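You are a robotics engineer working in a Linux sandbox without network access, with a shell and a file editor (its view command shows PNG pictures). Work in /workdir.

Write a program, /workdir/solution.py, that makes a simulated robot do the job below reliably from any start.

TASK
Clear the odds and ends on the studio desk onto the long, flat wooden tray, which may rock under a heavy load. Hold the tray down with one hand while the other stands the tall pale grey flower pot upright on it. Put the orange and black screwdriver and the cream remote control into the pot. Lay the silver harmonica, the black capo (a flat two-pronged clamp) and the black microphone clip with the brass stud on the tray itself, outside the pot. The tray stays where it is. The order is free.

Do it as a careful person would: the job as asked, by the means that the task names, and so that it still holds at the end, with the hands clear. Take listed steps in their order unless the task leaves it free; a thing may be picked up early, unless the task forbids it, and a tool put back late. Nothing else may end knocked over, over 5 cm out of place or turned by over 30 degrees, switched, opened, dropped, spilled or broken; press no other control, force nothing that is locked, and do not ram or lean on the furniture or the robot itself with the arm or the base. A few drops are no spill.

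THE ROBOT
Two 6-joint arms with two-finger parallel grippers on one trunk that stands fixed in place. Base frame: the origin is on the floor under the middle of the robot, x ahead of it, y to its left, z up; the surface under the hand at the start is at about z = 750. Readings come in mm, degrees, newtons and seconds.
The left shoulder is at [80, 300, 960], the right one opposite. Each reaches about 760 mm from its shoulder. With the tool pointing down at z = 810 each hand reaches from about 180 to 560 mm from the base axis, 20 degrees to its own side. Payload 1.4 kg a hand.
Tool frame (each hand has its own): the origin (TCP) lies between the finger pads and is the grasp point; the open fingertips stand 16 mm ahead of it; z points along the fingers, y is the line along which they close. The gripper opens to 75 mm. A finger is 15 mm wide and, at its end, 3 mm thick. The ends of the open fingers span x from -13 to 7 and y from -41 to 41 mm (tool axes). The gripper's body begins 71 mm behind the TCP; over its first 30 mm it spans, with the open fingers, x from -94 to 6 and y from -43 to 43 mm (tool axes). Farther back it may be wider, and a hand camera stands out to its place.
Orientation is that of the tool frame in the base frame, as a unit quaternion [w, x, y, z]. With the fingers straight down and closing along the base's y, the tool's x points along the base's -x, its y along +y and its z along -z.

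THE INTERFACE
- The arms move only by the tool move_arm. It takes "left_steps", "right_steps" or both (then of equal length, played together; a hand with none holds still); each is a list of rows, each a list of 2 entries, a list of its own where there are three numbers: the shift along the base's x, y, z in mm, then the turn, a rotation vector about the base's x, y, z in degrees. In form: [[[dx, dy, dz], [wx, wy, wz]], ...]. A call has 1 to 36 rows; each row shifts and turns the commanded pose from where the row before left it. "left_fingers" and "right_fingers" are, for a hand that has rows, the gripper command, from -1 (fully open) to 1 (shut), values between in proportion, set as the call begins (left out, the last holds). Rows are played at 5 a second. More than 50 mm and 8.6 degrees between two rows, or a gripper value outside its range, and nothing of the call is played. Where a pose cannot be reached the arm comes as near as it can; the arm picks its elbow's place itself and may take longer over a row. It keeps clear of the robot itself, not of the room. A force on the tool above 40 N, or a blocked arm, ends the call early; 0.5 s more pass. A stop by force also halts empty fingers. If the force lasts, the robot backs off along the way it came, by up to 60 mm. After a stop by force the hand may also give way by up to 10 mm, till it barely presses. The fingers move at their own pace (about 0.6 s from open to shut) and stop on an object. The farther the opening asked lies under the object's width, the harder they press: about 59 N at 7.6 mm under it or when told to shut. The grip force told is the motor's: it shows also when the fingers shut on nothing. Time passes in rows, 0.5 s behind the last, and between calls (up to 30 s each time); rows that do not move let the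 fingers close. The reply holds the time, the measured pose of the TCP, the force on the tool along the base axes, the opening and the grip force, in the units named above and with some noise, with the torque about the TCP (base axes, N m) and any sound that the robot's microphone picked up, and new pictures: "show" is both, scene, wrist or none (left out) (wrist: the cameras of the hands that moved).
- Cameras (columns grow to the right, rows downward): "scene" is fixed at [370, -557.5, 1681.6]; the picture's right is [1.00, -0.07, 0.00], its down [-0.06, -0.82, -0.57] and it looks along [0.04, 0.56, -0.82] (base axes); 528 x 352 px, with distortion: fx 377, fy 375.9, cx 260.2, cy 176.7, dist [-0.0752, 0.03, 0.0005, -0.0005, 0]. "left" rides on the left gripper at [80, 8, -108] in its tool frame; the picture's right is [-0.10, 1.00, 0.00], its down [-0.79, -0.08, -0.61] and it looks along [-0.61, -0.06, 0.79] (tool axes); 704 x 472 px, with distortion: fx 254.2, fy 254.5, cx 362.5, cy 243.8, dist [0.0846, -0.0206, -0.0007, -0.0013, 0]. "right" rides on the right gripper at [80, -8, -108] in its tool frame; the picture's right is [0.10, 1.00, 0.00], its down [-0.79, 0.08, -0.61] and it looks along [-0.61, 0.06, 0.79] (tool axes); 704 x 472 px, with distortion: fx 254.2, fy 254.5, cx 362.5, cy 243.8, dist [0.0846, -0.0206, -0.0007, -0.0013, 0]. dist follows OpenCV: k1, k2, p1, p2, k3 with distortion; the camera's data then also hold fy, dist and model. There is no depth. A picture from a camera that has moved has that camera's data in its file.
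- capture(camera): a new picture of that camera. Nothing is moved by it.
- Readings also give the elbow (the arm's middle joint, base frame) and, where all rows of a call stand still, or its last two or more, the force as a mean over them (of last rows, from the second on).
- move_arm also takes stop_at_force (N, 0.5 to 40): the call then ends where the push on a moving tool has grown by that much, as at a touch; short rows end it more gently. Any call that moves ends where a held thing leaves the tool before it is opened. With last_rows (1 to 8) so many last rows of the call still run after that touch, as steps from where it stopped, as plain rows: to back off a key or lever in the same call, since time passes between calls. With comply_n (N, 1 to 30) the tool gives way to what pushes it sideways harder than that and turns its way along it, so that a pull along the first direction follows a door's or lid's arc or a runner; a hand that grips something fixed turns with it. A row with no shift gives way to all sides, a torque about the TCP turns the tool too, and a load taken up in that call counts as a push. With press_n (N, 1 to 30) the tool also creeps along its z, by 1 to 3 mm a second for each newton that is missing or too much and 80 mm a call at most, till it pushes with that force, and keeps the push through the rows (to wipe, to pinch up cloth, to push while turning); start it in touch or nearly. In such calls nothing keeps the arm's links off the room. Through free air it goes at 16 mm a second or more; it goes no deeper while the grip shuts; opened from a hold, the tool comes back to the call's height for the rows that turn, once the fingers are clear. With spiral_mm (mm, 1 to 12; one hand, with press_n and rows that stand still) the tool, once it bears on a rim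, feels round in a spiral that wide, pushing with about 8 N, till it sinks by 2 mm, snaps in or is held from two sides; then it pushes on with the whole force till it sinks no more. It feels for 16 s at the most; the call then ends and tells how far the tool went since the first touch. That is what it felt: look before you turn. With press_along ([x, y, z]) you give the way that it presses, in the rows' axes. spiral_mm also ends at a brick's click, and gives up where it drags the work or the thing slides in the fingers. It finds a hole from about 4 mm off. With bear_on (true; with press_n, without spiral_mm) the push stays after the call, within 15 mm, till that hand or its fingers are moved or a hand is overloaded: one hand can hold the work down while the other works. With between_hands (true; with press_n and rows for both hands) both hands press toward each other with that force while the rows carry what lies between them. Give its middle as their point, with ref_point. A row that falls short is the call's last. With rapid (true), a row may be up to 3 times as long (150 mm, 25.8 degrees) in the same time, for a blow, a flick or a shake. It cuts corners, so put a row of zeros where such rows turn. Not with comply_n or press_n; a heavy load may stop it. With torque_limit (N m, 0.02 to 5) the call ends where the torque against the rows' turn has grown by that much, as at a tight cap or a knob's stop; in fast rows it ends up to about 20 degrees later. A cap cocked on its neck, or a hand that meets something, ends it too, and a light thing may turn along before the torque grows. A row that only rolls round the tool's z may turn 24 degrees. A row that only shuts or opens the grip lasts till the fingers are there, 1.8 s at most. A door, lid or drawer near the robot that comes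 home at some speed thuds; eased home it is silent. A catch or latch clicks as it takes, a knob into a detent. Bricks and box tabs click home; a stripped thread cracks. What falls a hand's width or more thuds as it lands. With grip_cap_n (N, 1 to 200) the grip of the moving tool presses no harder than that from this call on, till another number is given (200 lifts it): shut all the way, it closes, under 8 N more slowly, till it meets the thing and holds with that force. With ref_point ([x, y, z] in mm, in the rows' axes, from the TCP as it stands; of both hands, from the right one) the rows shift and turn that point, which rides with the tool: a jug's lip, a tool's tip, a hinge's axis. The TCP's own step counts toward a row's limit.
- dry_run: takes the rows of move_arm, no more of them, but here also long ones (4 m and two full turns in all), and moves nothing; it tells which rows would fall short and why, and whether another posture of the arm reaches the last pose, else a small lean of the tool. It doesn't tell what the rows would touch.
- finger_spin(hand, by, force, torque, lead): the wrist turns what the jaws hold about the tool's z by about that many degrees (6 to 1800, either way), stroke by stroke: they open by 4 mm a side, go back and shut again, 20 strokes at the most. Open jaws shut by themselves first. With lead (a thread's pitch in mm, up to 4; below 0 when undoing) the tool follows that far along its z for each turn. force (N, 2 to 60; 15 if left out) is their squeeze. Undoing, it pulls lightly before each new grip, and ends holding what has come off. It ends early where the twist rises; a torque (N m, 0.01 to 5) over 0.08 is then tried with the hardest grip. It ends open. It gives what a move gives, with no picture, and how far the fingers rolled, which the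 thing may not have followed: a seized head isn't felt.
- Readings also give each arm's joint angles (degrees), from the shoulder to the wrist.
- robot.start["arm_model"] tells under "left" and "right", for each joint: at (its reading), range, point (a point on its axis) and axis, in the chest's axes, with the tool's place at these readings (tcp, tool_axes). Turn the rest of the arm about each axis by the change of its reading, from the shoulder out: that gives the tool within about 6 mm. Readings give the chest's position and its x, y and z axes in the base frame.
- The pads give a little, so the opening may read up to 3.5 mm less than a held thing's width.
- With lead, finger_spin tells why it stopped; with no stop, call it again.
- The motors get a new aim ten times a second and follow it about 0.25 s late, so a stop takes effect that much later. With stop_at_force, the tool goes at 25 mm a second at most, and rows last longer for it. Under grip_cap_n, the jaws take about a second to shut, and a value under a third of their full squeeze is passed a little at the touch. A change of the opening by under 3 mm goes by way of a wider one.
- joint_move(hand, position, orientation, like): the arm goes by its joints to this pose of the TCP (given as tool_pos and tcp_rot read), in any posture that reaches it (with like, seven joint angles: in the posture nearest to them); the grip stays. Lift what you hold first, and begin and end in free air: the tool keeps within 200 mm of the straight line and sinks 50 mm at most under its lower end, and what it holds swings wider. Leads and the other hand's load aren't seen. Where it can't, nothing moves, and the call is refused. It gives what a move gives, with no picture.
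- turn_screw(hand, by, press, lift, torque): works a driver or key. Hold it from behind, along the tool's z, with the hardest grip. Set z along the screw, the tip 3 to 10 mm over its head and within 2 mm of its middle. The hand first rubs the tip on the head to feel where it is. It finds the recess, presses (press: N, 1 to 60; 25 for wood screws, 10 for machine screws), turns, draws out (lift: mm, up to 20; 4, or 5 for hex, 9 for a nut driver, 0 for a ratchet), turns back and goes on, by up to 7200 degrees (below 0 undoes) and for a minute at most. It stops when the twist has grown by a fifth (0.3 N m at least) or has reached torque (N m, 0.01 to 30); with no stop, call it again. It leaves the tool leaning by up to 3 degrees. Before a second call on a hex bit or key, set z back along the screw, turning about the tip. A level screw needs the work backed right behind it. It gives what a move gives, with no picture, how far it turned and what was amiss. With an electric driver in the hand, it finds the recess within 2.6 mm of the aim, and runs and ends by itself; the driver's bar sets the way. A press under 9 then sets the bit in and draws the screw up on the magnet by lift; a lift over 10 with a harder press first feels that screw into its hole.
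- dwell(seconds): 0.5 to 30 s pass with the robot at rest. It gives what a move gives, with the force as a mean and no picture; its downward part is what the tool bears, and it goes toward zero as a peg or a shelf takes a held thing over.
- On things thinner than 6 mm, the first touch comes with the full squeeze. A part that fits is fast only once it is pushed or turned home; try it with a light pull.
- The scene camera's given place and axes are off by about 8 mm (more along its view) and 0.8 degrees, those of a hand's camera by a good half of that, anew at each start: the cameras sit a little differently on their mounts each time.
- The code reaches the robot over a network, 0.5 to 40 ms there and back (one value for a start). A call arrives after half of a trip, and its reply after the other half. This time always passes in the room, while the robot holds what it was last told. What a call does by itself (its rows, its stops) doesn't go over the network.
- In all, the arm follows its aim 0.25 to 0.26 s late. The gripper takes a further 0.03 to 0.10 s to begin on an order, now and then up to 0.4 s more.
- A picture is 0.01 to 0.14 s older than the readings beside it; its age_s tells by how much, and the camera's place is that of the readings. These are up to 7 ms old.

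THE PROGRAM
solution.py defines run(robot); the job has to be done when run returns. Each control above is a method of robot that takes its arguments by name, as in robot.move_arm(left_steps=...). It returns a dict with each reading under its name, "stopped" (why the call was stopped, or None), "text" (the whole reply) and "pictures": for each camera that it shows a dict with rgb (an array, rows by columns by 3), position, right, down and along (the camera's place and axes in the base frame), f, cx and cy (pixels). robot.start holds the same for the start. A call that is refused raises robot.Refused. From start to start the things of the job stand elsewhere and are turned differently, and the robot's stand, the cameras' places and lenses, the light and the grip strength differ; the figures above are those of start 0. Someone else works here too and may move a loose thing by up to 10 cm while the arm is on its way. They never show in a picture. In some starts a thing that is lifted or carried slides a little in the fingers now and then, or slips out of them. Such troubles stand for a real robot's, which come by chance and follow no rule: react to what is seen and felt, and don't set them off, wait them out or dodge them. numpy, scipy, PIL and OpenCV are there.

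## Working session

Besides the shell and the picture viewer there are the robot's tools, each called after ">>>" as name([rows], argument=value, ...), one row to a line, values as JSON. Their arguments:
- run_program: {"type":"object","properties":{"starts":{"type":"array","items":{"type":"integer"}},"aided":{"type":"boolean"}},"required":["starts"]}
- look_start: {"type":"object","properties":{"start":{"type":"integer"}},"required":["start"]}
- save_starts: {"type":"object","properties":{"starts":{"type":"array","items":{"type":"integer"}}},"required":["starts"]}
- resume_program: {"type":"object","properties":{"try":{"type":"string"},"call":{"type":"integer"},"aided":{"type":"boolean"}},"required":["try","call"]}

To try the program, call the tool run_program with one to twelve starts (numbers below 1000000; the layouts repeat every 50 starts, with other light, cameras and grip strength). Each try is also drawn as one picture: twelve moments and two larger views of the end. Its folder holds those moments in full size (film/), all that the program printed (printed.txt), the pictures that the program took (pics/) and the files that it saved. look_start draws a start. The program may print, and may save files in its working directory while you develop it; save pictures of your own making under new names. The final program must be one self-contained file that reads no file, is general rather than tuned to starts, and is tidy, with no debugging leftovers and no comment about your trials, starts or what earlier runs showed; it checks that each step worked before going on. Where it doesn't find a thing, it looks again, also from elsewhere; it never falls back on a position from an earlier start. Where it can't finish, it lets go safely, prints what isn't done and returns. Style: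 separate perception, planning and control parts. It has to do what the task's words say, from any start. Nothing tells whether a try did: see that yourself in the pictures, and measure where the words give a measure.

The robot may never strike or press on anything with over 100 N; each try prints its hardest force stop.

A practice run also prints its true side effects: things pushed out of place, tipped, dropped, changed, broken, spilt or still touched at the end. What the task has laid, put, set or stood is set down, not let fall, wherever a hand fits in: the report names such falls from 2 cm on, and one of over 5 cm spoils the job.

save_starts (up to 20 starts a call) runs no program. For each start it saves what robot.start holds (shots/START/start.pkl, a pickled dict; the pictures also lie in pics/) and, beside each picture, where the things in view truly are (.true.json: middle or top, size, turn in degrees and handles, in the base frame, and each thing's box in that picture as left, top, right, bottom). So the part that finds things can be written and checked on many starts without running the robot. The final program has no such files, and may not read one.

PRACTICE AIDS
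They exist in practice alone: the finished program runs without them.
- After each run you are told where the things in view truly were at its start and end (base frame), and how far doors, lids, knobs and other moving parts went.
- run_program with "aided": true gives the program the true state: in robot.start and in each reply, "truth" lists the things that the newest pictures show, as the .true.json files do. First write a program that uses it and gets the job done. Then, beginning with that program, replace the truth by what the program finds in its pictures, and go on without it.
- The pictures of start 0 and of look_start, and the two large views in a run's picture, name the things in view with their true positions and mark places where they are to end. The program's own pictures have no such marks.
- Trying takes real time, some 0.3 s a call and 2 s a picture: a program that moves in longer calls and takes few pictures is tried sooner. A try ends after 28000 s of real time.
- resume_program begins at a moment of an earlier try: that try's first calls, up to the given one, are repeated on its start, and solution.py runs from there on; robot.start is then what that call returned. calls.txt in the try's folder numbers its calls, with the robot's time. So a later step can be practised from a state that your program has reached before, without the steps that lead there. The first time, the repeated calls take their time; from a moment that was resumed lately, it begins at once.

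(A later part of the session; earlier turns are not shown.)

```bash
cd /workdir && cat parts/d_desk.py
```

```text
SURE, PLAUSIBLE = 0.72, 0.52
CLUTTER_LEVELS = ((3, 11), (12, 21), (22, 35))

# Fixed equipment that stands taller than the clutter, from the desk's front edge (x) and the tablet's middle (y).
EQUIPMENT = [((278, 395), (-122, 126), 35), ((297, 395), (-122, 126), 50), ((312, 395), (-122, 126), 80), ((345, 395), (-122, 126), 112),
             ((372, 900), (-900, 900), 50), ((470, 900), (-900, 900), 700), ((165, 900), (325, 900), 50), ((60, 900), (480, 900), 250),
             ((120, 900), (-900, -495), 50)]
BOOM_MICROPHONE = np.linspace([63, -500, 1089], [90, -760, 1128], 8), 36.0


class Desk:
    """What is known of the desk: the tray, the things on it and the clutter between them."""

    def __init__(self, views):
        self.calibration, self.things = Calibration(views), {}
        self.wood_seen, self.other_seen = np.zeros((2, len(CLUTTER_LEVELS)) + PLAN.shape[:2], np.float32)
        sights = [self.sight(view) for view in views]
        for name in SHAPES:
            self.find(name, sights)
        for sight in sights:
            self.note_clutter(sight)

    @property
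    def tray(self):
        return self.calibration.tray

    @property
    def front(self):
        return self.calibration.scene[3]

    @staticmethod
    def behind_cells(sight, image):
        """What an image shows through each cell of the plan, at each of the clutter's levels."""
        rays, image = sight.camera[:3, 3] - PLAN - DESK * UP, image * sight.usable
        in_range = np.linalg.norm(rays, axis=-1) < np.minimum(3 * rays[..., 2], 480)
        return in_range * np.stack([View.sample(image, sight.project(PLAN + (DESK + level) * UP)) for level, _ in CLUTTER_LEVELS])

    def sight(self, view):
        """Sorts a picture by look; a cell is free at a height once some picture has shown wood through it."""
        sight = Sight(view, self.tray, self.front)
        self.wood_seen = np.maximum(self.wood_seen, self.behind_cells(sight, sight.looks["wood"]))
        return sight

    def note_clutter(self, sight):
        sight.hide(self.things.values())
        self.other_seen = np.maximum(self.other_seen, self.behind_cells(sight, 1 - sight.looks["wood"]))

    def possible_cells(self, name):
        """Where a thing may be: on the desk, and a small one not where something much wider stands."""
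        cells = (PLAN[..., 0] > self.front) & (PLAN[..., 0] < self.front + 400) & (abs(PLAN[..., 1] - self.tray[1]) < 560)
        disc = cv2.getStructuringElement(cv2.MORPH_ELLIPSE, (35, 35))
        covered = (self.wood_seen[0] < 0.6) & ~on_tray(self.tray, PLAN)
        return cells if name in UPRIGHT else cells & (cv2.morphologyEx(covered.astype(np.uint8), cv2.MORPH_OPEN, disc) == 0)

    def find(self, name, sights):
        """Fits a thing anew where it was, or else searches for it, and tells whether it is to be seen."""
        known, cells, found = self.things.pop(name, None), self.possible_cells(name), []
        for sight in sights:
            sight.hide(self.things.values())
        if known is not None:
            found.append(fit_rim(sights[0], known) if name == "pot" else fit(sights, known, (6, 3, 1.5, 0.7)))
        if known is None or (name != "pot" and found[0].quality < SURE):
            found += search(sights, name, self.tray, cells)
        found = [thing for thing in found if thing.quality > PLAUSIBLE and cells[plan_cell(thing.place)]]
        if found:
            self.things[name] = max(found, key=lambda thing: thing.quality)
        return bool(found)

    def anchor(self):
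        return np.array([self.front, self.things["tablet"].place[1] if "tablet" in self.things else self.tray[1] + 52, 0])

    def heights(self, without=()):
        """The plan of everything that stands on the desk but the pot: the height of its top in each cell."""
        heights = np.full(PLAN.shape[:2], DESK, np.float32)
        standing, square = ~on_tray(self.tray, PLAN, -2) & (PLAN[..., 0] > self.front + 12), np.ones((3, 3), np.uint8)
        for wood, other, (_, top) in zip(self.wood_seen, self.other_seen, CLUTTER_LEVELS):
            solid = cv2.morphologyEx((standing & (wood < 0.7) & (other > 0.5)).astype(np.uint8), cv2.MORPH_OPEN, square)
            _, labels, stats, _ = cv2.connectedComponentsWithStats(cv2.morphologyEx(solid, cv2.MORPH_CLOSE, square))
            standing = (labels > 0) & (stats[labels, 4] * CELL ** 2 > 1200)
            heights[standing] = DESK + top
        lip = self.calibration.lip_side * (TRAY_HALF[0] - np.array([0, LIP_WIDTH]))
        long = (-TRAY_HALF[1], TRAY_HALF[1])
        solids = [apply(flat_pose(self.tray, 0.0), box_corners(x, long, [top])) for x, top in (((-75, 75), BOARD), (lip, LIP))]
        solids += [box_corners(x, y, [DESK + top]) + self.anchor() for x, y, top in EQUIPMENT]
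        solids += [solid for name, thing in self.things.items() if name not in (*UPRIGHT, *without) for solid in thing.solids]
        for solid in solids:
            layer = np.zeros_like(heights)
            fill(layer, plan_pixels(solid), float(solid[:, 2].max()))
            heights = np.maximum(heights, layer)
        return heights
```

```bash
cd /workdir && cat parts/e_plan.py
```

```text
# =============================================================================
# Planning: grasps, places to set things down, and free ways between them
# =============================================================================

OPEN = 75.0
HOVER, LIFT = 60.0, 45.0
PARKED = {"left": pose([310, 330, 900], tool_axes(0, 5)), "right": pose([235, -300, 920], tool_axes(0, 5))}


def hand_points(width):
    """Points on the fingers and the gripper's body in tool axes, and the clearance that each of them needs."""
    points, margins = [], []
    for z, back, thick, margin in ((16, 2, 3, 3), (8, -6, 5, 3), (0, -16, 7.5, 3.5), (-18, -40, 13, 4), (-38, -67, 19, 5), (-58, -94, 25, 7)):
        across = np.array([-1, 1])[:, None] * (width / 2 + np.array([0, thick]))
        points.append(box_corners(np.linspace(back, 7, 2 + (7 - back) // 30), across.ravel(), [z]))
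        margins += [margin] * len(points[-1])
    points.append(np.vstack([box_corners((-94, -60, -25, 8), (-17, 17), [-62]), box_corners((-94, -43, 8), (-50, 50), (-80, -101))]))
    return np.vstack(points), np.array(margins + [8] * len(points[-1]), float)


def outer_points(thing):
    """Points spread over a thing's outside, in its own axes."""
    if thing.name == "pot":
        return np.vstack([(POT_FOOT + (POT_RADIUS - POT_FOOT) * f) * CIRCLE[::2] + f * POT_HEIGHT * UP for f in (0, 0.2, 0.6, 1)])
    points = []
    for _, corners in thing.parts:
        low, high = corners.min(0), corners.max(0)
        points.append(box_corners(*[np.linspace(a, b, 2 + int(b - a) // 28) for a, b in zip(low, high)]))
    points = np.vstack(points)
    return points[np.unique(np.round(points / 9), axis=0, return_index=True)[1]]


class Obstacles:
    """Distances to all that one arm has to keep clear of."""

    TOPS = DESK + np.array([8, 14.5, 21, 35, 50, 80, 112, 250, 700], np.float32)

    def __init__(self, desk, side, other_pose=None, without=()):
        self.desk, self.side = desk, side
        self.pot = None if "pot" in without else desk.things.get("pot")
        heights = desk.heights(without)
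        layers = [cv2.distanceTransform((heights < below + 0.6).astype(np.uint8), cv2.DIST_L2, 5) for below in [DESK, *self.TOPS[:-1]]]
        self.layers = np.minimum(np.stack(layers, -1), 1000) * CELL
        other = PARKED[OTHER[side]] if other_pose is None else other_pose
        centres, radii = arm_spheres(OTHER[side], inverse_kinematics(OTHER[side], other))
        self.centres = np.vstack([centres[[1, 2, 4, 5, 7, 10, 15]], apply(other, [[-5, 0, -10], [-40, 0, -65]]), BOOM_MICROPHONE[0] + desk.anchor()])
        self.radii = np.r_[radii[[1, 2, 4, 5, 7, 10, 15]] + 15, 50, 85, [BOOM_MICROPHONE[1]] * len(BOOM_MICROPHONE[0])]

    def distance(self, points, ground=DESK, open_pot=False):
        """The surface of height ground, and all below it, is left out."""
        points, first = points.astype(np.float32), int(ground > DESK)
        i, j = plan_cell(points)
        distance = np.sqrt((self.layers[i, j, first:] ** 2 + np.maximum(points[..., 2:] - self.TOPS[first:], 0) ** 2).min(-1))
        centres = self.centres.astype(np.float32)
        squares = (points ** 2).sum(-1, keepdims=True) - 2 * points @ centres.T + (centres ** 2).sum(-1)
        distance = np.minimum(distance, (np.sqrt(np.maximum(squares, 0)) - self.radii.astype(np.float32)).min(-1))
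        if self.pot is not None:
            height = points[..., 2] - self.pot.ground
            outside = np.linalg.norm(points[..., :2] - self.pot.place[:2], axis=-1) - np.interp(height, [0, POT_HEIGHT], [POT_FOOT, POT_RADIUS])
            beside = np.maximum(outside, -outside - POT_WALL) if open_pot else outside
            distance = np.minimum(distance, np.hypot(np.maximum(beside, 0), np.maximum(height - POT_HEIGHT, 0)))
        return distance

    def gaps(self, T, width, load=None, ground=DESK, open_pot=False):
        """For tool poses: the gap at each point of the hand, the arm and the load, its height, and the gap it needs."""
        hand, margins = hand_points(width)
        if load is not None:
            hand, margins = np.vstack([hand, load]), np.r_[margins, 4 + 0.04 * np.linalg.norm(load, axis=1)]
        centres, radii = arm_spheres(self.side, inverse_kinematics(self.side, T))
        points, radii = np.concatenate([apply(T, hand), centres], -2), np.r_[np.zeros(len(hand)), radii]
        margins = np.r_[margins, [12] * 9, [8] * 7]
        return self.distance(points, ground, open_pot) - radii, points[..., 2] - radii - ground, margins

    def room(self, T, width, load=None, ground=DESK, open_pot=False):
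        """The least gap as a multiple of the gap needed; fingers and load may touch the ground."""
        gaps, heights, margins = self.gaps(T, width, load, ground, open_pot)
        count = len(hand_points(width)[0])
        bulky = np.r_[np.nonzero(margins[:count] >= 5)[0], np.arange(-16, 0)]
        return np.minimum((gaps / margins).min(-1), (1.5 * heights[..., bulky] / margins[bulky]).min(-1))

    def headroom(self, T):
        """The least gap between the arm and the other arm or the microphone."""
        centres, radii = arm_spheres(self.side, inverse_kinematics(self.side, T))
        return (np.linalg.norm(centres[..., None, :] - self.centres, axis=-1) - self.radii - radii[:, None]).min((-1, -2))

    def reach(self, T):
        """How far the joints stay from their limits, in degrees."""
        margin = joint_margin(inverse_kinematics(self.side, T))
        near = margin > -12
        if near.any():
            margin[near] = joint_margin(self.desk.calibration.joints(self.side, T[near]))
        return margin


def route(obstacles, start, goal, width, load=None):
    """Tool poses from start to goal between which the joints can go straight, or None."""
    side, random = obstacles.side, np.random.default_rng(1)
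    ends = inverse_kinematics(side, np.stack([start, goal]))

    def slack(T):
        gaps, heights, margins = obstacles.gaps(T, width, load)
        return np.minimum(gaps, heights) - margins - 14

    end_slack = slack(np.stack([start, goal])) - 3

    def clear(T):
        away = [np.linalg.norm(T[:, :3, 3] - end[:3, 3], axis=1)[:, None] for end in (start, goal)]
        return (slack(T) >= np.minimum(np.minimum(*[s + 0.06 * d for s, d in zip(end_slack, away)]), 0)).all(-1)

    def passable(a, b):
        return clear(forward_kinematics(side, np.linspace(a, b, 3 + int(abs(b - a).max() / 1.6)))).all()

    if passable(*ends):
        return np.stack([start, goal])
    for spread in (0.5, 1.0, 1.3):
        along, size = np.clip(random.uniform(-0.4, 1.4, (900, 1)), 0, 1), spread * random.uniform(0.3, 1, (900, 1))
        nodes = ends[0] + along * (ends[1] - ends[0])
        moved = nudged(forward_kinematics(side, nodes), size * random.normal(size=(900, 6)) * [90, 90, 70, 16, 16, 24])
        nodes = np.where(random.random((900, 1)) < 0.6, inverse_kinematics(side, moved), nodes + size * random.normal(size=(900, 6)) * 28)
        nodes = nodes[joint_margin(nodes) > 5]
        nodes = np.vstack([ends, nodes[clear(forward_kinematics(side, nodes))][:130]])
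        places = forward_kinematics(side, nodes)[:, :3, 3]
        costs = np.linalg.norm(places[:, None] - places, axis=-1) + 2 * np.linalg.norm(nodes[:, None] - nodes, axis=-1) + 20
        tested = set()
        for _ in range(350):
            before, way = dijkstra(costs, indices=0, return_predecessors=True)[1], [1]
            while way[-1] > 0:
                way.append(before[way[-1]])
            if way[-1] < 0:
                break
            for a, b in zip(way, way[1:]):
                if (a, b) not in tested and not passable(nodes[a], nodes[b]):
                    costs[a, b] = costs[b, a] = 0
                    break
                tested.add((a, b))
            else:
                return np.concatenate([start[None], forward_kinematics(side, nodes[way[-2:0:-1]]), goal[None]])
    return None


# Ways to grip each thing, in its own axes: the place (x, y), the direction across which the fingers close, the
# width there, the opening to come with, the height that the fingertips have to get under, and the grip's merit.
GRIPS = {
    "screwdriver": [(x, 0, 0, 32, opening, 18, merit + opening / 60) for x, merit in ((-76, 0.3), (-60, 0.2), (-46, 0)) for opening in (48, 58)],
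    "remote": [(sign * x, 0, 0, 34, opening, 11, x / 80 + opening / 60) for x in (12, 28, 42) for sign in (-1, 1) for opening in (48, 60)],
    "harmonica": [(x, 0, 0, 28, opening, 18, opening / 60 - abs(x) / 80) for x in (-30, -15, 0, 15, 30) for opening in (44, 58)],
    "capo": [(4, 2, 90, 43, 66, 8, 0.9), (18, -12, 90, 16, 34, 9, 0.5), (18, -22, 90, 16, 36, 9, 0.4),
             (-15, -12, 79, 9, 30, 8, 0.4), (-17, -21, 79, 9, 32, 8, 0.3)],
    "clip": [(0, -8, 0, 52, OPEN, 20, 0.9), (0, -8, 90, 55, OPEN, 12, 0.6), (0, -8, 0, 52, 68, 20, 0.6)],
}
POT_GRIP_DEPTH, POT_SWING = 20.0, 11.0


class Grasp:
    """The tool's pose at a thing, and the thing's pose in the tool's axes once the fingers have shut."""

    def __init__(self, side, thing, T, skew, width, opening, score):
        self.side, self.thing, self.pose, self.skew = side, thing, T, skew
        self.width, self.opening, self.score = width, opening, score
        squared = pose(T[:3, 3], turn(2, -skew) @ T[:3, :3])
        self.in_hand = np.linalg.inv(squared) @ thing.pose
        self.load = apply(self.in_hand, outer_points(thing))

    def released_at(self, T, ground):
        """The thing as it lies once the fingers have opened at this pose."""
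        T = T @ self.in_hand
        return self.thing.at([T[0, 3], T[1, 3], np.degrees(np.arctan2(T[1, 0], T[0, 0]))], ground)

    def following(self, thing):
        """The same grasp of the thing as it has now been seen, or None if that is too different."""
        change = twist_between(self.thing.pose, thing.pose)
        if thing.parts is not self.thing.parts or np.linalg.norm(change) > 25:
            return None
        return Grasp(self.side, thing, thing.pose @ np.linalg.inv(self.thing.pose) @ self.pose, self.skew, self.width, self.opening, self.score)


def options(*choices):
    return [a.ravel() for a in np.meshgrid(*choices, indexing="ij")]


def merit(obstacles, T, width, above, load=None, ground=DESK, open_pot=False):
    """Scores poses, to be reached from the given height, by room and reach; -inf where they won't do."""
    score = np.full(len(T), -np.inf)
    reach = obstacles.reach(T)
    able = np.nonzero(reach > 1)[0]
    reach[able] = np.minimum(reach[able], 1 + obstacles.reach(shifted(T[able], above * UP)))
    able = np.nonzero(reach > 1)[0]
    room = obstacles.room(T[able], width, load, ground, open_pot)
    if above:
        room[room >= 1] = np.minimum(room[room >= 1], 1.3 * obstacles.room(shifted(T[able[room >= 1]], above * UP), width, load, ground, open_pot))
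    score[able] = np.where(room >= 1, 2 - 2 / np.clip(room, 1, 4) + np.minimum(reach[able], 8) / 12, -np.inf)
    return score


def grasps(obstacles, thing):
    """All ways to grasp a flat-lying thing with one hand, best first."""
    skew, flip, lean, tilt = options([-24, -12, 0, 12, 24] if thing.name == "capo" else [-10, 0, 10], [0, 180], np.arange(-30, 43, 6), np.arange(-28, 29, 4))
    mirror = -1 if thing.parts is SHAPES["capo"][1] else 1
    found = []
    for x, y, direction, width, opening, height, worth in GRIPS[thing.name]:
        if thing.parts is SHAPES["clip"][1]:
            y, width = y / 3, min(width, 55 if direction else 42)
        R = tool_axes(thing.place[2] + mirror * direction + skew + flip, lean, tilt)
        slope = abs(np.sin(np.radians(tilt)))
        bite = height - (width / 2 + 3 + (width / 2) * (thing.name in ("remote", "harmonica"))) * slope
        pads = R @ [1.0, 0, 16] - 0.6 * height * R @ [0.5, 0, 1]
        T = pose(apply(thing.pose, [[x, mirror * y, 0]]) - pads, R)
        T[:, 2, 3] = thing.ground - (R[:, 2] @ hand_points(opening)[0].T).min(1)
        score = np.full(len(T), -np.inf)
        able = bite > 3
        score[able] = merit(obstacles, T[able], opening, HOVER, ground=thing.ground)
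        score += worth - 4 / np.clip(bite, 3, 12) - abs(skew) / 40 - abs(tilt) / 40 - (lean / 60) ** 2
        found += [(score[k], T[k], skew[k], width, opening) for k in np.nonzero(np.isfinite(score))[0]]
    found.sort(key=lambda entry: -entry[0])
    return (Grasp(obstacles.side, thing, *entry[1:], entry[0]) for entry in found)


def pot_grasps(obstacles, pot):
    """Ways to pinch the pot's rim, best first."""
    yaw, edge, lean = options(np.arange(-70, 71, 5), [-1, 1], np.arange(24, 55, 6))
    T = pose(apply(pot.pose, [[0, 0, POT_HEIGHT - POT_GRIP_DEPTH]]) + (POT_RADIUS - 4) * edge[:, None] * turn(2, yaw)[..., 1], tool_axes(yaw, lean))
    sideways = abs(inverse_kinematics(obstacles.side, T)[:, 4] - 90)
    score = merit(obstacles, T, 52, HOVER, open_pot=True) - abs(lean - 42) / 30 - sideways / 40
    return (Grasp(obstacles.side, pot, T[k], 0, 9, 52, score[k]) for k in np.argsort(-score) if np.isfinite(score[k]))


def flat_middle(desk):
    """The frame in the middle of the tray's flat part, with y to the robot's left."""
    return flat_pose(desk.tray, BOARD) @ pose([-desk.calibration.lip_side * LIP_WIDTH / 2, 0, 0])


def set_downs(obstacles, grasp, spots, turns):
    """Tool poses that stand the held thing on the tray at these spots, turned so, and their scores."""
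    places = np.c_[apply(flat_middle(obstacles.desk), spots)[:, :2], grasp.thing.place[2] + turns]
    T = flat_pose(places, BOARD) @ np.linalg.inv(grasp.in_hand)
    load = grasp.load
    if grasp.thing.name == "pot":  # its foot only just fits beside the lip
        load = load[outer_points(grasp.thing)[:, 2] > LIP - BOARD]
    return T, merit(obstacles, T, min(grasp.opening, grasp.width + 22), LIFT, load, BOARD) - abs(turns) / 200


def lay_pose(obstacles, grasp, pot_spot):
    """Where on the tray to lay a thing: well inside its edges, and as far from the pot as may be."""
    x, y, turns = options([-24, -12, 0, 12, 24], np.arange(-190, 191, 10), np.arange(-135, 136, 15))
    spots, axes = np.c_[x, y, 0 * x], turn(2, grasp.thing.place[2] + turns - obstacles.desk.tray[2])
    outline = apply(pose(spots, axes), outer_points(grasp.thing))[..., :2]
    inside = (TRAY_HALF - [LIP_WIDTH / 2, 0] - abs(outline)).min((1, 2))
    from_pot = abs(outline[..., 1] - pot_spot).min(1) - POT_RADIUS
    able = (inside > 12) & (from_pot > 15)
    T, score = set_downs(obstacles, grasp, spots[able], turns[able])
    score += np.minimum(inside[able], 24) / 20 + from_pot[able] / 50
    return T[np.argmax(score)] if np.isfinite(score).any() else None


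def pot_pose(obstacles, grasp, spot):
    """Where to stand the pot; hanging by its rim, it has its foot swung towards the hand."""
    turns = np.arange(-40, 41, 4)
    to_hand = turn(2, turns - obstacles.desk.tray[2]) @ ((grasp.pose - grasp.thing.pose)[:3, 3] * [1, 1, 0]) / POT_RADIUS
    T, score = set_downs(obstacles, grasp, [-4.0 * obstacles.desk.calibration.lip_side, spot, 0] - POT_SWING * to_hand, turns)
    score -= abs(inverse_kinematics(obstacles.side, T)[:, 4] - 90) / 40
    return T[np.argmax(score)] if np.isfinite(score).any() else None


def holding_pose(obstacles, pot_spot):
    """Where the shut fingers press on the tray, far from the pot."""
    x, y, yaw, lean = options([-40, -20, 0, 20, 40], SIGN[obstacles.side] * np.arange(20, 201, 10), np.arange(-60, 61, 15), [-8, 0, 8, 16])
    R = tool_axes(yaw, lean)
    T = pose(apply(flat_middle(obstacles.desk), np.c_[x, y, 0 * x]) - R @ [5.0, 0, 16], R)
    score = merit(obstacles, T, 0, HOVER, ground=BOARD) + np.minimum(abs(y - pot_spot), 280) / 100 - abs(x) / 80 - abs(lean) / 40 - abs(yaw) / 150
    return T[np.argmax(score)] if np.isfinite(score).any() else None


def insertion(obstacles, grasp):
    """Tool poses that lower the held thing into the pot, its long end first, and their score; or None."""
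    pot, random, n = obstacles.pot, np.random.default_rng(2), 2500
    gripped_at = np.linalg.inv(grasp.in_hand)[0, 3]
    corners = outer_points(grasp.thing)
    end = np.array([corners[:, 0].max() * (1 if gripped_at < 0 else -1), 0, corners[:, 2].mean()])
    tip, axis = apply(grasp.in_hand, [end])[0], grasp.in_hand[:3, 0] * np.sign(end[0])
    upright = Rotation.align_vectors([-UP], [axis])[0].as_matrix()
    R = from_rotvec(random.normal(size=(n, 3)) * [16, 16, 0]) @ turn(2, random.uniform(0, 360, n)) @ upright
    fall = random.uniform(8, 100, n)
    spots = pot.pose[:3, 3] + np.c_[random.normal(size=(n, 2)) * 18, POT_FLOOR + fall]
    T = pose(spots - R @ tip, R)
    score = merit(obstacles, T, grasp.width + 16, 30, grasp.load, open_pot=True) - fall / 40
    for k in np.argsort(-score)[:min(6, np.isfinite(score).sum())]:
        entries = np.r_[np.zeros((1, 3)), random.normal(size=(59, 3)) * 14]
        entries = from_rotvec(entries[np.argsort(np.linalg.norm(entries, axis=1))]) @ R[k]
        mouth = pot.pose[:3, 3] + (POT_HEIGHT + 32) * UP
        for entry in entries[obstacles.reach(pose(mouth - entries @ tip, entries)) > 1][:5]:
            way = straight_line(pose(mouth, entry), pose(spots[k], R[k]), 15) @ pose(-tip)
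            if obstacles.reach(way).min() > 0 and obstacles.room(way, grasp.width + 16, grasp.load, open_pot=True).min() >= 1:
                return way, score[k]
    return None


ONTO_TRAY, INTO_POT = ("harmonica", "clip", "capo", "pot"), ("remote", "screwdriver")
POT_SPOTS = (-110.0, -140.0, -60.0)  # along the tray, from its middle


def delivery(obstacles, grasp, pot_spot):
    """Tool poses from above the place where the held thing belongs down to it, and their score; or None."""
    if grasp.thing.name in INTO_POT:
        return insertion(obstacles, grasp)
    T = (pot_pose if grasp.thing.name == "pot" else lay_pose)(obstacles, grasp, pot_spot)
    return None if T is None else (np.stack([shifted(T, LIFT * UP), T]), 0.0)


def plan_transfer(desk, name, pot_spot):
    """The best grasp of a thing that also lets the hand bring it to its place, with the tool's pose there; or None."""
    thing, best, best_score = desk.things[name], None, -np.inf
    for side in SIGN:
        other_pose = holding_pose(Obstacles(desk, OTHER[side]), pot_spot) if name == "pot" else PARKED[OTHER[side]]
        if other_pose is None:
            continue
        around, rest, tried = Obstacles(desk, side, other_pose), Obstacles(desk, side, other_pose, [name]), []
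        for grasp in (pot_grasps if name == "pot" else grasps)(around, thing):
            if len(tried) > 30 or best_score > grasp.score + 0.8 * (name in INTO_POT):
                break
            if all(abs(grasp.in_hand - other)[:3].max(0) @ [8, 4, 0, 0.05] > 1.5 for other in tried):
                tried.append(grasp.in_hand)
                way, score = delivery(rest, grasp, pot_spot) or (None, -np.inf)
                if grasp.score + score > best_score and route(rest, shifted(grasp.pose, LIFT * UP), way[0], grasp.width, grasp.load) is not None:
                    best, best_score = (grasp, way[-1]), grasp.score + score
    return best


def sequence(desk, names, pot_spot):
    """The longest order in which these things can be brought to the tray one after another."""
    best = []
    for name in names:
        plan = plan_transfer(desk, name, pot_spot) if len(best) < len(names) else None
        if plan is not None:
            after = copy.copy(desk)
            after.things = {**desk.things, name: plan[0].released_at(plan[1], BOARD)}
            best = max(best, [name] + sequence(after, [n for n in names if n != name], pot_spot), key=len)
    return best


def schedule(desk, names, pot_spot):
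    """An order for the things that go on the tray, and a spot for the pot, preferably the given one."""
    best = [], pot_spot
    for spot in dict.fromkeys((pot_spot,) + POT_SPOTS * ("pot" in names)):
        if len(best[0]) < len(names):
            best = max(best, (sequence(desk, names, spot), spot), key=lambda entry: len(entry[0]))
    return best


def look_pose(obstacles, start, point, distance, steepness, attempt):
    """A pose near start from which the hand's camera looks steeply and freely at a point; or None."""
    side, random, n = obstacles.side, np.random.default_rng(attempt), 1500
    mount = obstacles.desk.calibration.mounts[side]
    R = tool_axes(random.uniform(-120, 120, n), random.uniform(-25, 55, n), random.uniform(-20, 20, n))
    rays = np.c_[random.uniform(-0.3, 0.3, n), random.uniform(-0.55, -0.33, n), np.ones(n)]
    rays = (R @ mount[:3, :3] @ rays[..., None])[..., 0] / np.linalg.norm(rays, axis=1, keepdims=True)
    T = pose(point - distance * random.uniform(0.9, 1.2, (n, 1)) * rays - R @ mount[:3, 3], R)
    score = merit(obstacles, T, OPEN, 0) - steepness * rays[:, 2] + attempt * random.random(n)
    score -= np.linalg.norm(inverse_kinematics(side, T) - inverse_kinematics(side, start), axis=1) / 120
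    able = np.nonzero(np.isfinite(score) & (T[:, 2, 3] > DESK + 70))[0]
    able = able[obstacles.room(T[able], OPEN) > 2.5]
    if obstacles.pot is not None and np.linalg.norm(point[:2] - obstacles.pot.place[:2]) > POT_RADIUS:
        able = able[obstacles.distance(point - np.arange(70, distance, 20)[:, None] * rays[able, None]).min(1) > 20]
    return T[able[np.argmax(score[able])]] if len(able) else None
```

```bash
cd /workdir && cat parts/f_control.py parts/g_task.py
```

```text
# =============================================================================
# Control: moving a soft arm along planned poses, and feeling for contact
# =============================================================================

PLAY = np.array([0.22, 0.6, 0.4, 0.27, 0.27, 0.25])  # degrees by which friction makes each joint trail its command
STIFFNESS = np.array([80.0, 80, 80, 10, 10, 10])  # N m per radian
WEIGHT = {"pot": 6.0, "screwdriver": 1.0, "remote": 0.4, "harmonica": 0.6, "capo": 0.4, "clip": 0.4}  # N
FAST, STEADY, SLOW, CREEP = 32.0, 20.0, 11.0, 3.5  # mm per row
STILL = [[0, 0, 0], [0, 0, 0]]


class Setback(Exception):
    """A step did not work out."""


class Arm:
    """Commands run ahead of the wanted joint angles by the friction's play, the load's sag and a learnt bias."""

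    def __init__(self, robot, side):
        self.robot, self.side, self.calibration = robot, side, None
        self.read(robot.start)
        self.command, self.bias, self.free_bias, self.held = self.reading, np.zeros(6), np.zeros(6), None

    def read(self, reply):
        self.reply, self.reading, self.width = reply, read_pose(reply, self.side), reply[self.side + "_width"]
        self.q = inverse_kinematics(self.side, self.reading)

    @property
    def pose(self):
        return nudged(self.reading, self.calibration.error(self.side, self.q))

    def sag(self, q):
        if self.held is None:
            return np.zeros(np.shape(q))
        T, points, axes = arm_chain(self.side, q)
        levers = apply(T, [self.held.load.mean(0)]) - points
        return np.degrees((np.cross(levers, -WEIGHT[self.held.thing.name] * UP) * axes).sum(-1) / 1000 / STIFFNESS)

    def lag(self):
        return inverse_kinematics(self.side, self.command) - self.q + self.sag(self.q) - self.bias

    def send(self, rows, opening=None, **options):
        if opening is not None:
            options[self.side + "_fingers"] = float(np.clip(1 - 2 * opening / OPEN, -1, 1))
        try:
            self.read(self.robot.move_arm(**{self.side + "_steps": rows}, **options))
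        except self.robot.Refused as refusal:
            raise Setback(str(refusal)) from refusal
        if self.reply["stopped"]:
            self.command = self.reading
            raise Setback(self.reply["stopped"])

    def follow(self, joints, speeds, opening=None, touching=False, show=None):
        """Goes straight in joint space through the given joint readings, at a speed for each stretch."""
        path, pace = [self.q], [speeds[0]]
        for goal, speed in zip(joints, speeds):
            count = int(2 * abs(goal - path[-1]).max()) + 1
            path, pace = path + list(np.linspace(path[-1], goal, count + 1)[1:]), pace + [speed] * count
        play = [np.clip(self.lag(), -PLAY, PLAY)]
        for step in np.diff(path, axis=0):
            play.append(np.clip(play[-1] + 8 * step, -PLAY, PLAY))
        commands = np.vstack([inverse_kinematics(self.side, self.command), np.add(path, play) - self.sag(path) + self.bias])
        T = forward_kinematics(self.side, commands)
        twists, pace = twist_between(T[:-1], T[1:]), np.array(pace)
        lengths = np.linalg.norm(twists[:, :3], axis=1) / pace, np.linalg.norm(twists[:, 3:], axis=1) / np.minimum(6, pace / 3)
        times = np.r_[0, np.cumsum(np.maximum(*lengths) + 1e-9)]
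        ticks = np.linspace(0, times[-1], int(times[-1]) + 2)[1:]
        T = np.concatenate([self.command[None], forward_kinematics(self.side, np.stack([np.interp(ticks, times, c) for c in commands.T], 1))])
        rows = twist_between(T[:-1], T[1:]).reshape(-1, 2, 3).tolist() + [STILL]
        for first in range(0, len(rows), 36):
            self.send(rows[first:first + 36], opening if first == 0 else None, show=show if show and first + 36 >= len(rows) else "none")
        self.command = T[-1]
        excess = 0 * PLAY if touching else self.lag() - np.clip(self.lag(), -PLAY, PLAY)
        if self.held is None and abs(excess).max() > 1.8:  # the robot has shifted its command, as it does in pressing
            self.command = forward_kinematics(self.side, inverse_kinematics(self.side, self.command) - excess)
        else:
            self.bias = self.bias + excess

    def move(self, poses, speed, **options):
        self.follow(self.calibration.joints(self.side, poses), [speed] * len(poses), **options)

    def line(self, goal, speed, **options):
        self.move(straight_line(self.pose, goal)[1:], speed, **options)

    def rise(self, height, obstacles, **options):
        """Goes straight up, gently at first, as far as the joints and what is overhead allow."""
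        poses = shifted(self.pose, np.linspace(0, height, 9)[:, None] * UP)
        joints, headroom = self.calibration.joints(self.side, poses), obstacles.headroom(poses)
        able = (joint_margin(joints) > -2) & (headroom > min(headroom[0] - 1, 0))
        self.follow(joints[1:1 + max(1, np.cumprod(able[1:]).sum())], [2 * CREEP] + [SLOW] * 7, **options)

    def touch_down(self, goal, beyond=7.0, limit=20.0, **options):
        """Lowers the tool until it is held up; tells how far above goal that is."""
        self.line(shifted(goal, 12 * UP), SLOW, touching=True, **options)
        while True:
            self.line(shifted(goal, -beyond * UP), CREEP, touching=True)
            height = self.pose[2, 3] - goal[2, 3]
            if height + beyond > 3.5:
                return height
            beyond += 6
            if beyond > limit:
                raise Setback("nothing was felt where the surface should be")

    def grip(self, grasp):
        self.send([STILL] * 5, opening=0)
        if not max(3, 0.55 * grasp.width) < self.width < grasp.width + 12:
            raise Setback("the fingers did not shut on the " + grasp.thing.name)
        self.held, self.free_bias = grasp, self.bias

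    def holds(self):
        return self.held is not None and self.width > max(2.5, 0.4 * self.held.width)

    def check_hold(self):
        if not self.holds():
            raise Setback("the " + self.held.thing.name + " slipped out")

    def relax(self):
        """Takes the tension out of the arm once the load rests on something, so that the hand stays where it is."""
        if self.held is not None and self.held.thing.name == "pot":
            self.bias = self.free_bias
        self.held = None
        self.follow([self.q], [2 * CREEP], touching=True)

    def let_go(self, opening):
        self.held = None
        self.send([STILL] * 4, opening=opening)

    def bear_down(self, force):
        self.send([STILL] * 5, press_n=force, press_along=[0, 0, -1], bear_on=True)


# =============================================================================
# The job
# =============================================================================

# Tool readings (place, yaw, lean) high above the desk from which the hand cameras see all of it.
SURVEY = {"left": [([370, 130, 950], -20, 0), ([460, 60, 990], -32, 22), ([500, 240, 940], -8, 14)],
          "right": [([370, -130, 950], 20, 0), ([460, -80, 990], 30, 22), ([470, -270, 990], 4, 22)]}
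HOLDING_FORCE = 8.0
MAX_SETBACKS = 6  # for each thing


class Job:
    def __init__(self, robot):
        self.arms = {side: Arm(robot, side) for side in SIGN}
        self.done, self.setbacks, self.last_seen = set(), dict.fromkeys(ONTO_TRAY + INTO_POT, 0), {}
        self.pot_spot, self.holder, self.engaged = POT_SPOTS[0], None, set()
        views = [View(robot.start, side) for side in SIGN]
        for side, arm in self.arms.items():
            for place, yaw, lean in SURVEY[side]:
                way = straight_line(arm.reading, pose(place, tool_axes(yaw, lean)), 60)[1:]
                arm.follow(inverse_kinematics(side, way), [FAST] * len(way), show="wrist")
                views.append(View(arm.reply, side))
        self.desk = Desk(views)
        for arm in self.arms.values():
            arm.calibration = self.desk.calibration

    # ---- getting about

    def obstacles(self, arm):
        return Obstacles(self.desk, arm.side, self.arms[OTHER[arm.side]].pose)

    def travel(self, arm, goal, opening=None, **options):
        held = arm.held
        way = route(self.obstacles(arm), arm.pose, goal, max(arm.width, opening or 0), held and held.load)
        if way is None:
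            raise Setback("there is no free way for the " + arm.side + " arm")
        arm.move(way[1:], FAST if held is None else SLOW if held.thing.name == "pot" else STEADY, opening=opening, **options)

    def park(self, arm):
        if arm is not self.holder and np.linalg.norm(twist_between(arm.pose, PARKED[arm.side])) > 25:
            self.travel(arm, PARKED[arm.side])

    def withdraw(self, arm, **options):
        arm.rise(HOVER, self.obstacles(arm), **options)
        self.engaged.discard(arm)

    # ---- looking

    def sight(self, arm):
        """Takes in the picture of the arm's last move."""
        view = View(arm.reply, arm.side)
        self.desk.calibration.add(view)
        return self.desk.sight(view)

    def look_at(self, point, distance, attempt, steepness=4):
        """A picture of a point by the nearest hand that can take one, or None."""
        for side in sorted(SIGN, key=lambda side: -SIGN[side] * point[1]):
            arm = self.arms[side]
            goal = look_pose(Obstacles(self.desk, side), arm.pose, point, distance, steepness, attempt)
            if goal is not None:
                self.park(self.arms[OTHER[side]])
                self.travel(arm, goal, OPEN, show="wrist")
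                return self.sight(arm)
        return None

    def look_into_pot(self, attempt):
        sight = self.look_at(self.desk.things["pot"].pose[:3, 3], 350, attempt, 25)
        self.last_seen["pot"] = self.desk.things["pot"].place
        if sight and not self.desk.find("pot", [sight]):
            self.done.discard("pot")
        return sight

    def seek(self, name):
        """Looks over the desk for a thing, beginning where it was last seen."""
        first = self.last_seen.get(name, self.desk.tray)[:2]
        spots = [np.array([self.desk.front + x, self.desk.tray[1] + y]) for x in (80, 240) for y in (-360, -180, 0, 160, 320)]
        for attempt, spot in enumerate([first] + sorted(spots, key=lambda spot: np.linalg.norm(spot - first))):
            sight = self.look_at(np.r_[spot, DESK + 80 * (name == "pot")], 330 if name == "pot" else 270, self.setbacks[name] + attempt % 2)
            if sight and self.desk.find(name, [sight]):
                return
        raise Setback("the " + name + " is nowhere to be seen")

    def lies_on_tray(self, name):
        thing = self.desk.things.get(name)
        return thing is not None and on_tray(self.desk.tray, thing.pose[:3, 3], 45 if name == "pot" else 22)

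    # ---- handling

    def approach(self, name):
        """Brings a hand over a thing, and gives the grasp that fits the picture from there."""
        for _ in range(4):
            grasp, _ = plan_transfer(self.desk, name, self.pot_spot) or (None, None)
            if grasp is None:
                raise Setback("no hand can take the " + name + " to its place")
            arm, other = self.arms[grasp.side], self.arms[OTHER[grasp.side]]
            if name != "pot":
                self.park(other)
            elif self.holder is not other:
                self.release_tray()
                self.park(arm)
                self.hold_tray(other)
            self.travel(arm, shifted(grasp.pose, HOVER * UP), max(grasp.opening, 50), show="wrist")
            sight, self.last_seen[name] = self.sight(arm), grasp.thing.place
            if not self.desk.find(name, [sight]):
                raise Setback("the " + name + " is no longer where it was")
            self.desk.note_clutter(sight)
            grasp, obstacles = grasp.following(self.desk.things[name]), self.obstacles(arm)
            if grasp and obstacles.reach(grasp.pose[None]) > -1 and obstacles.room(grasp.pose, grasp.opening, None, grasp.thing.ground, True) > 0.7:
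                return arm, grasp
        raise Setback("the " + name + " does not keep still")

    def pick_up(self, arm, grasp):
        self.engaged.add(arm)
        if grasp.thing.name == "pot":
            arm.line(grasp.pose, SLOW, opening=grasp.opening, touching=True)
            above = arm.pose[2, 3] - grasp.pose[2, 3]
        else:
            above = arm.touch_down(grasp.pose, opening=grasp.opening)
        if above > 8:
            raise Setback("the fingers met something on the way down")
        arm.grip(grasp)
        del self.desk.things[grasp.thing.name]
        arm.rise(LIFT, self.obstacles(arm))
        arm.check_hold()

    def hold_tray(self, arm):
        goal = holding_pose(Obstacles(self.desk, arm.side), self.pot_spot)
        self.travel(arm, shifted(goal, HOVER * UP), 0)
        self.holder = arm
        if abs(arm.touch_down(goal)) > 9:
            raise Setback("the holding hand is not on the tray")
        arm.bear_down(HOLDING_FORCE)

    def release_tray(self):
        if self.holder is not None:
            arm, self.holder = self.holder, None
            self.withdraw(arm)
            arm.rise(20, self.obstacles(arm))

    def set_down(self, arm, goal, ground):
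        """Lowers the held thing until the surface bears it, lets go, and looks at it from above."""
        grasp = arm.held
        above = arm.touch_down(goal, limit=32)
        arm.check_hold()
        if above > 22:
            raise Setback("the " + grasp.thing.name + " is caught on something")
        thing = self.desk.things[grasp.thing.name] = grasp.released_at(arm.pose, ground)
        self.last_seen[thing.name] = thing.place
        arm.relax()
        arm.let_go(min(grasp.opening, grasp.width + (36 if thing.name == "pot" else 22)))
        self.withdraw(arm)
        arm.send([STILL] * 2, opening=max(arm.width, 56), show="wrist")
        self.desk.find(thing.name, [self.sight(arm)])

    def lower_into_pot(self, arm, way):
        """Goes down in stages, since the thing may come to stand on what is in the pot already."""
        grasp, pot = arm.held, self.desk.things["pot"]
        for stage in np.array_split(way, max(2, len(way) // 3)):
            arm.move(stage, SLOW, touching=True)
            if np.linalg.norm((arm.pose - stage[-1])[:3, 3]) > 11:
                arm.follow([arm.q], [2 * CREEP], touching=True)
                break
        arm.check_hold()
        if apply(arm.pose, grasp.load)[:, 2].min() > pot.ground + POT_HEIGHT - 45:
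            raise Setback("the " + grasp.thing.name + " is caught on the pot's rim")
        self.last_seen[grasp.thing.name] = pot.place
        arm.let_go(grasp.width + 16)
        self.withdraw(arm)

    def transfer(self, name):
        arm, grasp = self.approach(name)
        self.pick_up(arm, grasp)
        way, _ = delivery(self.obstacles(arm), grasp, self.pot_spot) or (None, None)
        if way is None:
            raise Setback("there is no room for the " + name)
        self.travel(arm, way[0])
        arm.check_hold()
        if name in INTO_POT:
            self.lower_into_pot(arm, way)
            self.look_into_pot(0)
        else:
            self.set_down(arm, way[-1], BOARD)
            self.release_tray()
            if name not in self.desk.things:
                self.seek(name)
            if not self.lies_on_tray(name):
                raise Setback("the " + name + " is not on the tray")
        self.done.add(name)

    def free_hands(self):
        """After a setback: puts back what is still held, and lifts the hands clear."""
        for arm in list(self.engaged):
            grasp = arm.held
            if arm.holds():
                arm.rise(LIFT, self.obstacles(arm))
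                self.travel(arm, shifted(grasp.pose, LIFT * UP))
                self.set_down(arm, grasp.pose, grasp.thing.ground)
                continue
            if grasp is not None:
                self.last_seen[grasp.thing.name] = grasp.released_at(arm.pose, DESK).place
            arm.relax()
            arm.let_go(max(arm.width + 10, 30))
            self.withdraw(arm)
        self.release_tray()

    # ---- the whole

    def pending(self):
        names = [name for name, count in self.setbacks.items() if name not in self.done and count < MAX_SETBACKS]
        return names if "pot" in self.done or "pot" in names else []

    def next_thing(self, names):
        """What is lost comes first, then what goes on the tray, in an order that leaves room for all."""
        lost, for_tray = [name for name in names if name not in self.desk.things], [name for name in names if name in ONTO_TRAY]
        if lost or not for_tray:
            return (lost or names)[0]
        order, self.pot_spot = schedule(self.desk, for_tray, self.pot_spot)
        return (order or for_tray)[0]

    def recover(self):
        for _ in range(3):
            try:
                return self.free_hands()
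            except Setback as setback:
                print("Setback:", setback)

    def work(self):
        while names := self.pending():
            name = self.next_thing(names)
            try:
                (self.transfer if name in self.desk.things else self.seek)(name)
            except Setback as setback:
                print("Setback:", setback)
                self.setbacks[name] += 1
                self.recover()
                if name in self.desk.things:
                    self.last_seen[name] = self.desk.things.pop(name).place
        for arm in self.arms.values():
            self.park(arm)


def run(robot):
    job = Job(robot)
    job.work()
    undone = [name for name in ONTO_TRAY + INTO_POT if name not in job.done]
    print("Not done: " + ", ".join(undone) if undone else "All is done.")
```

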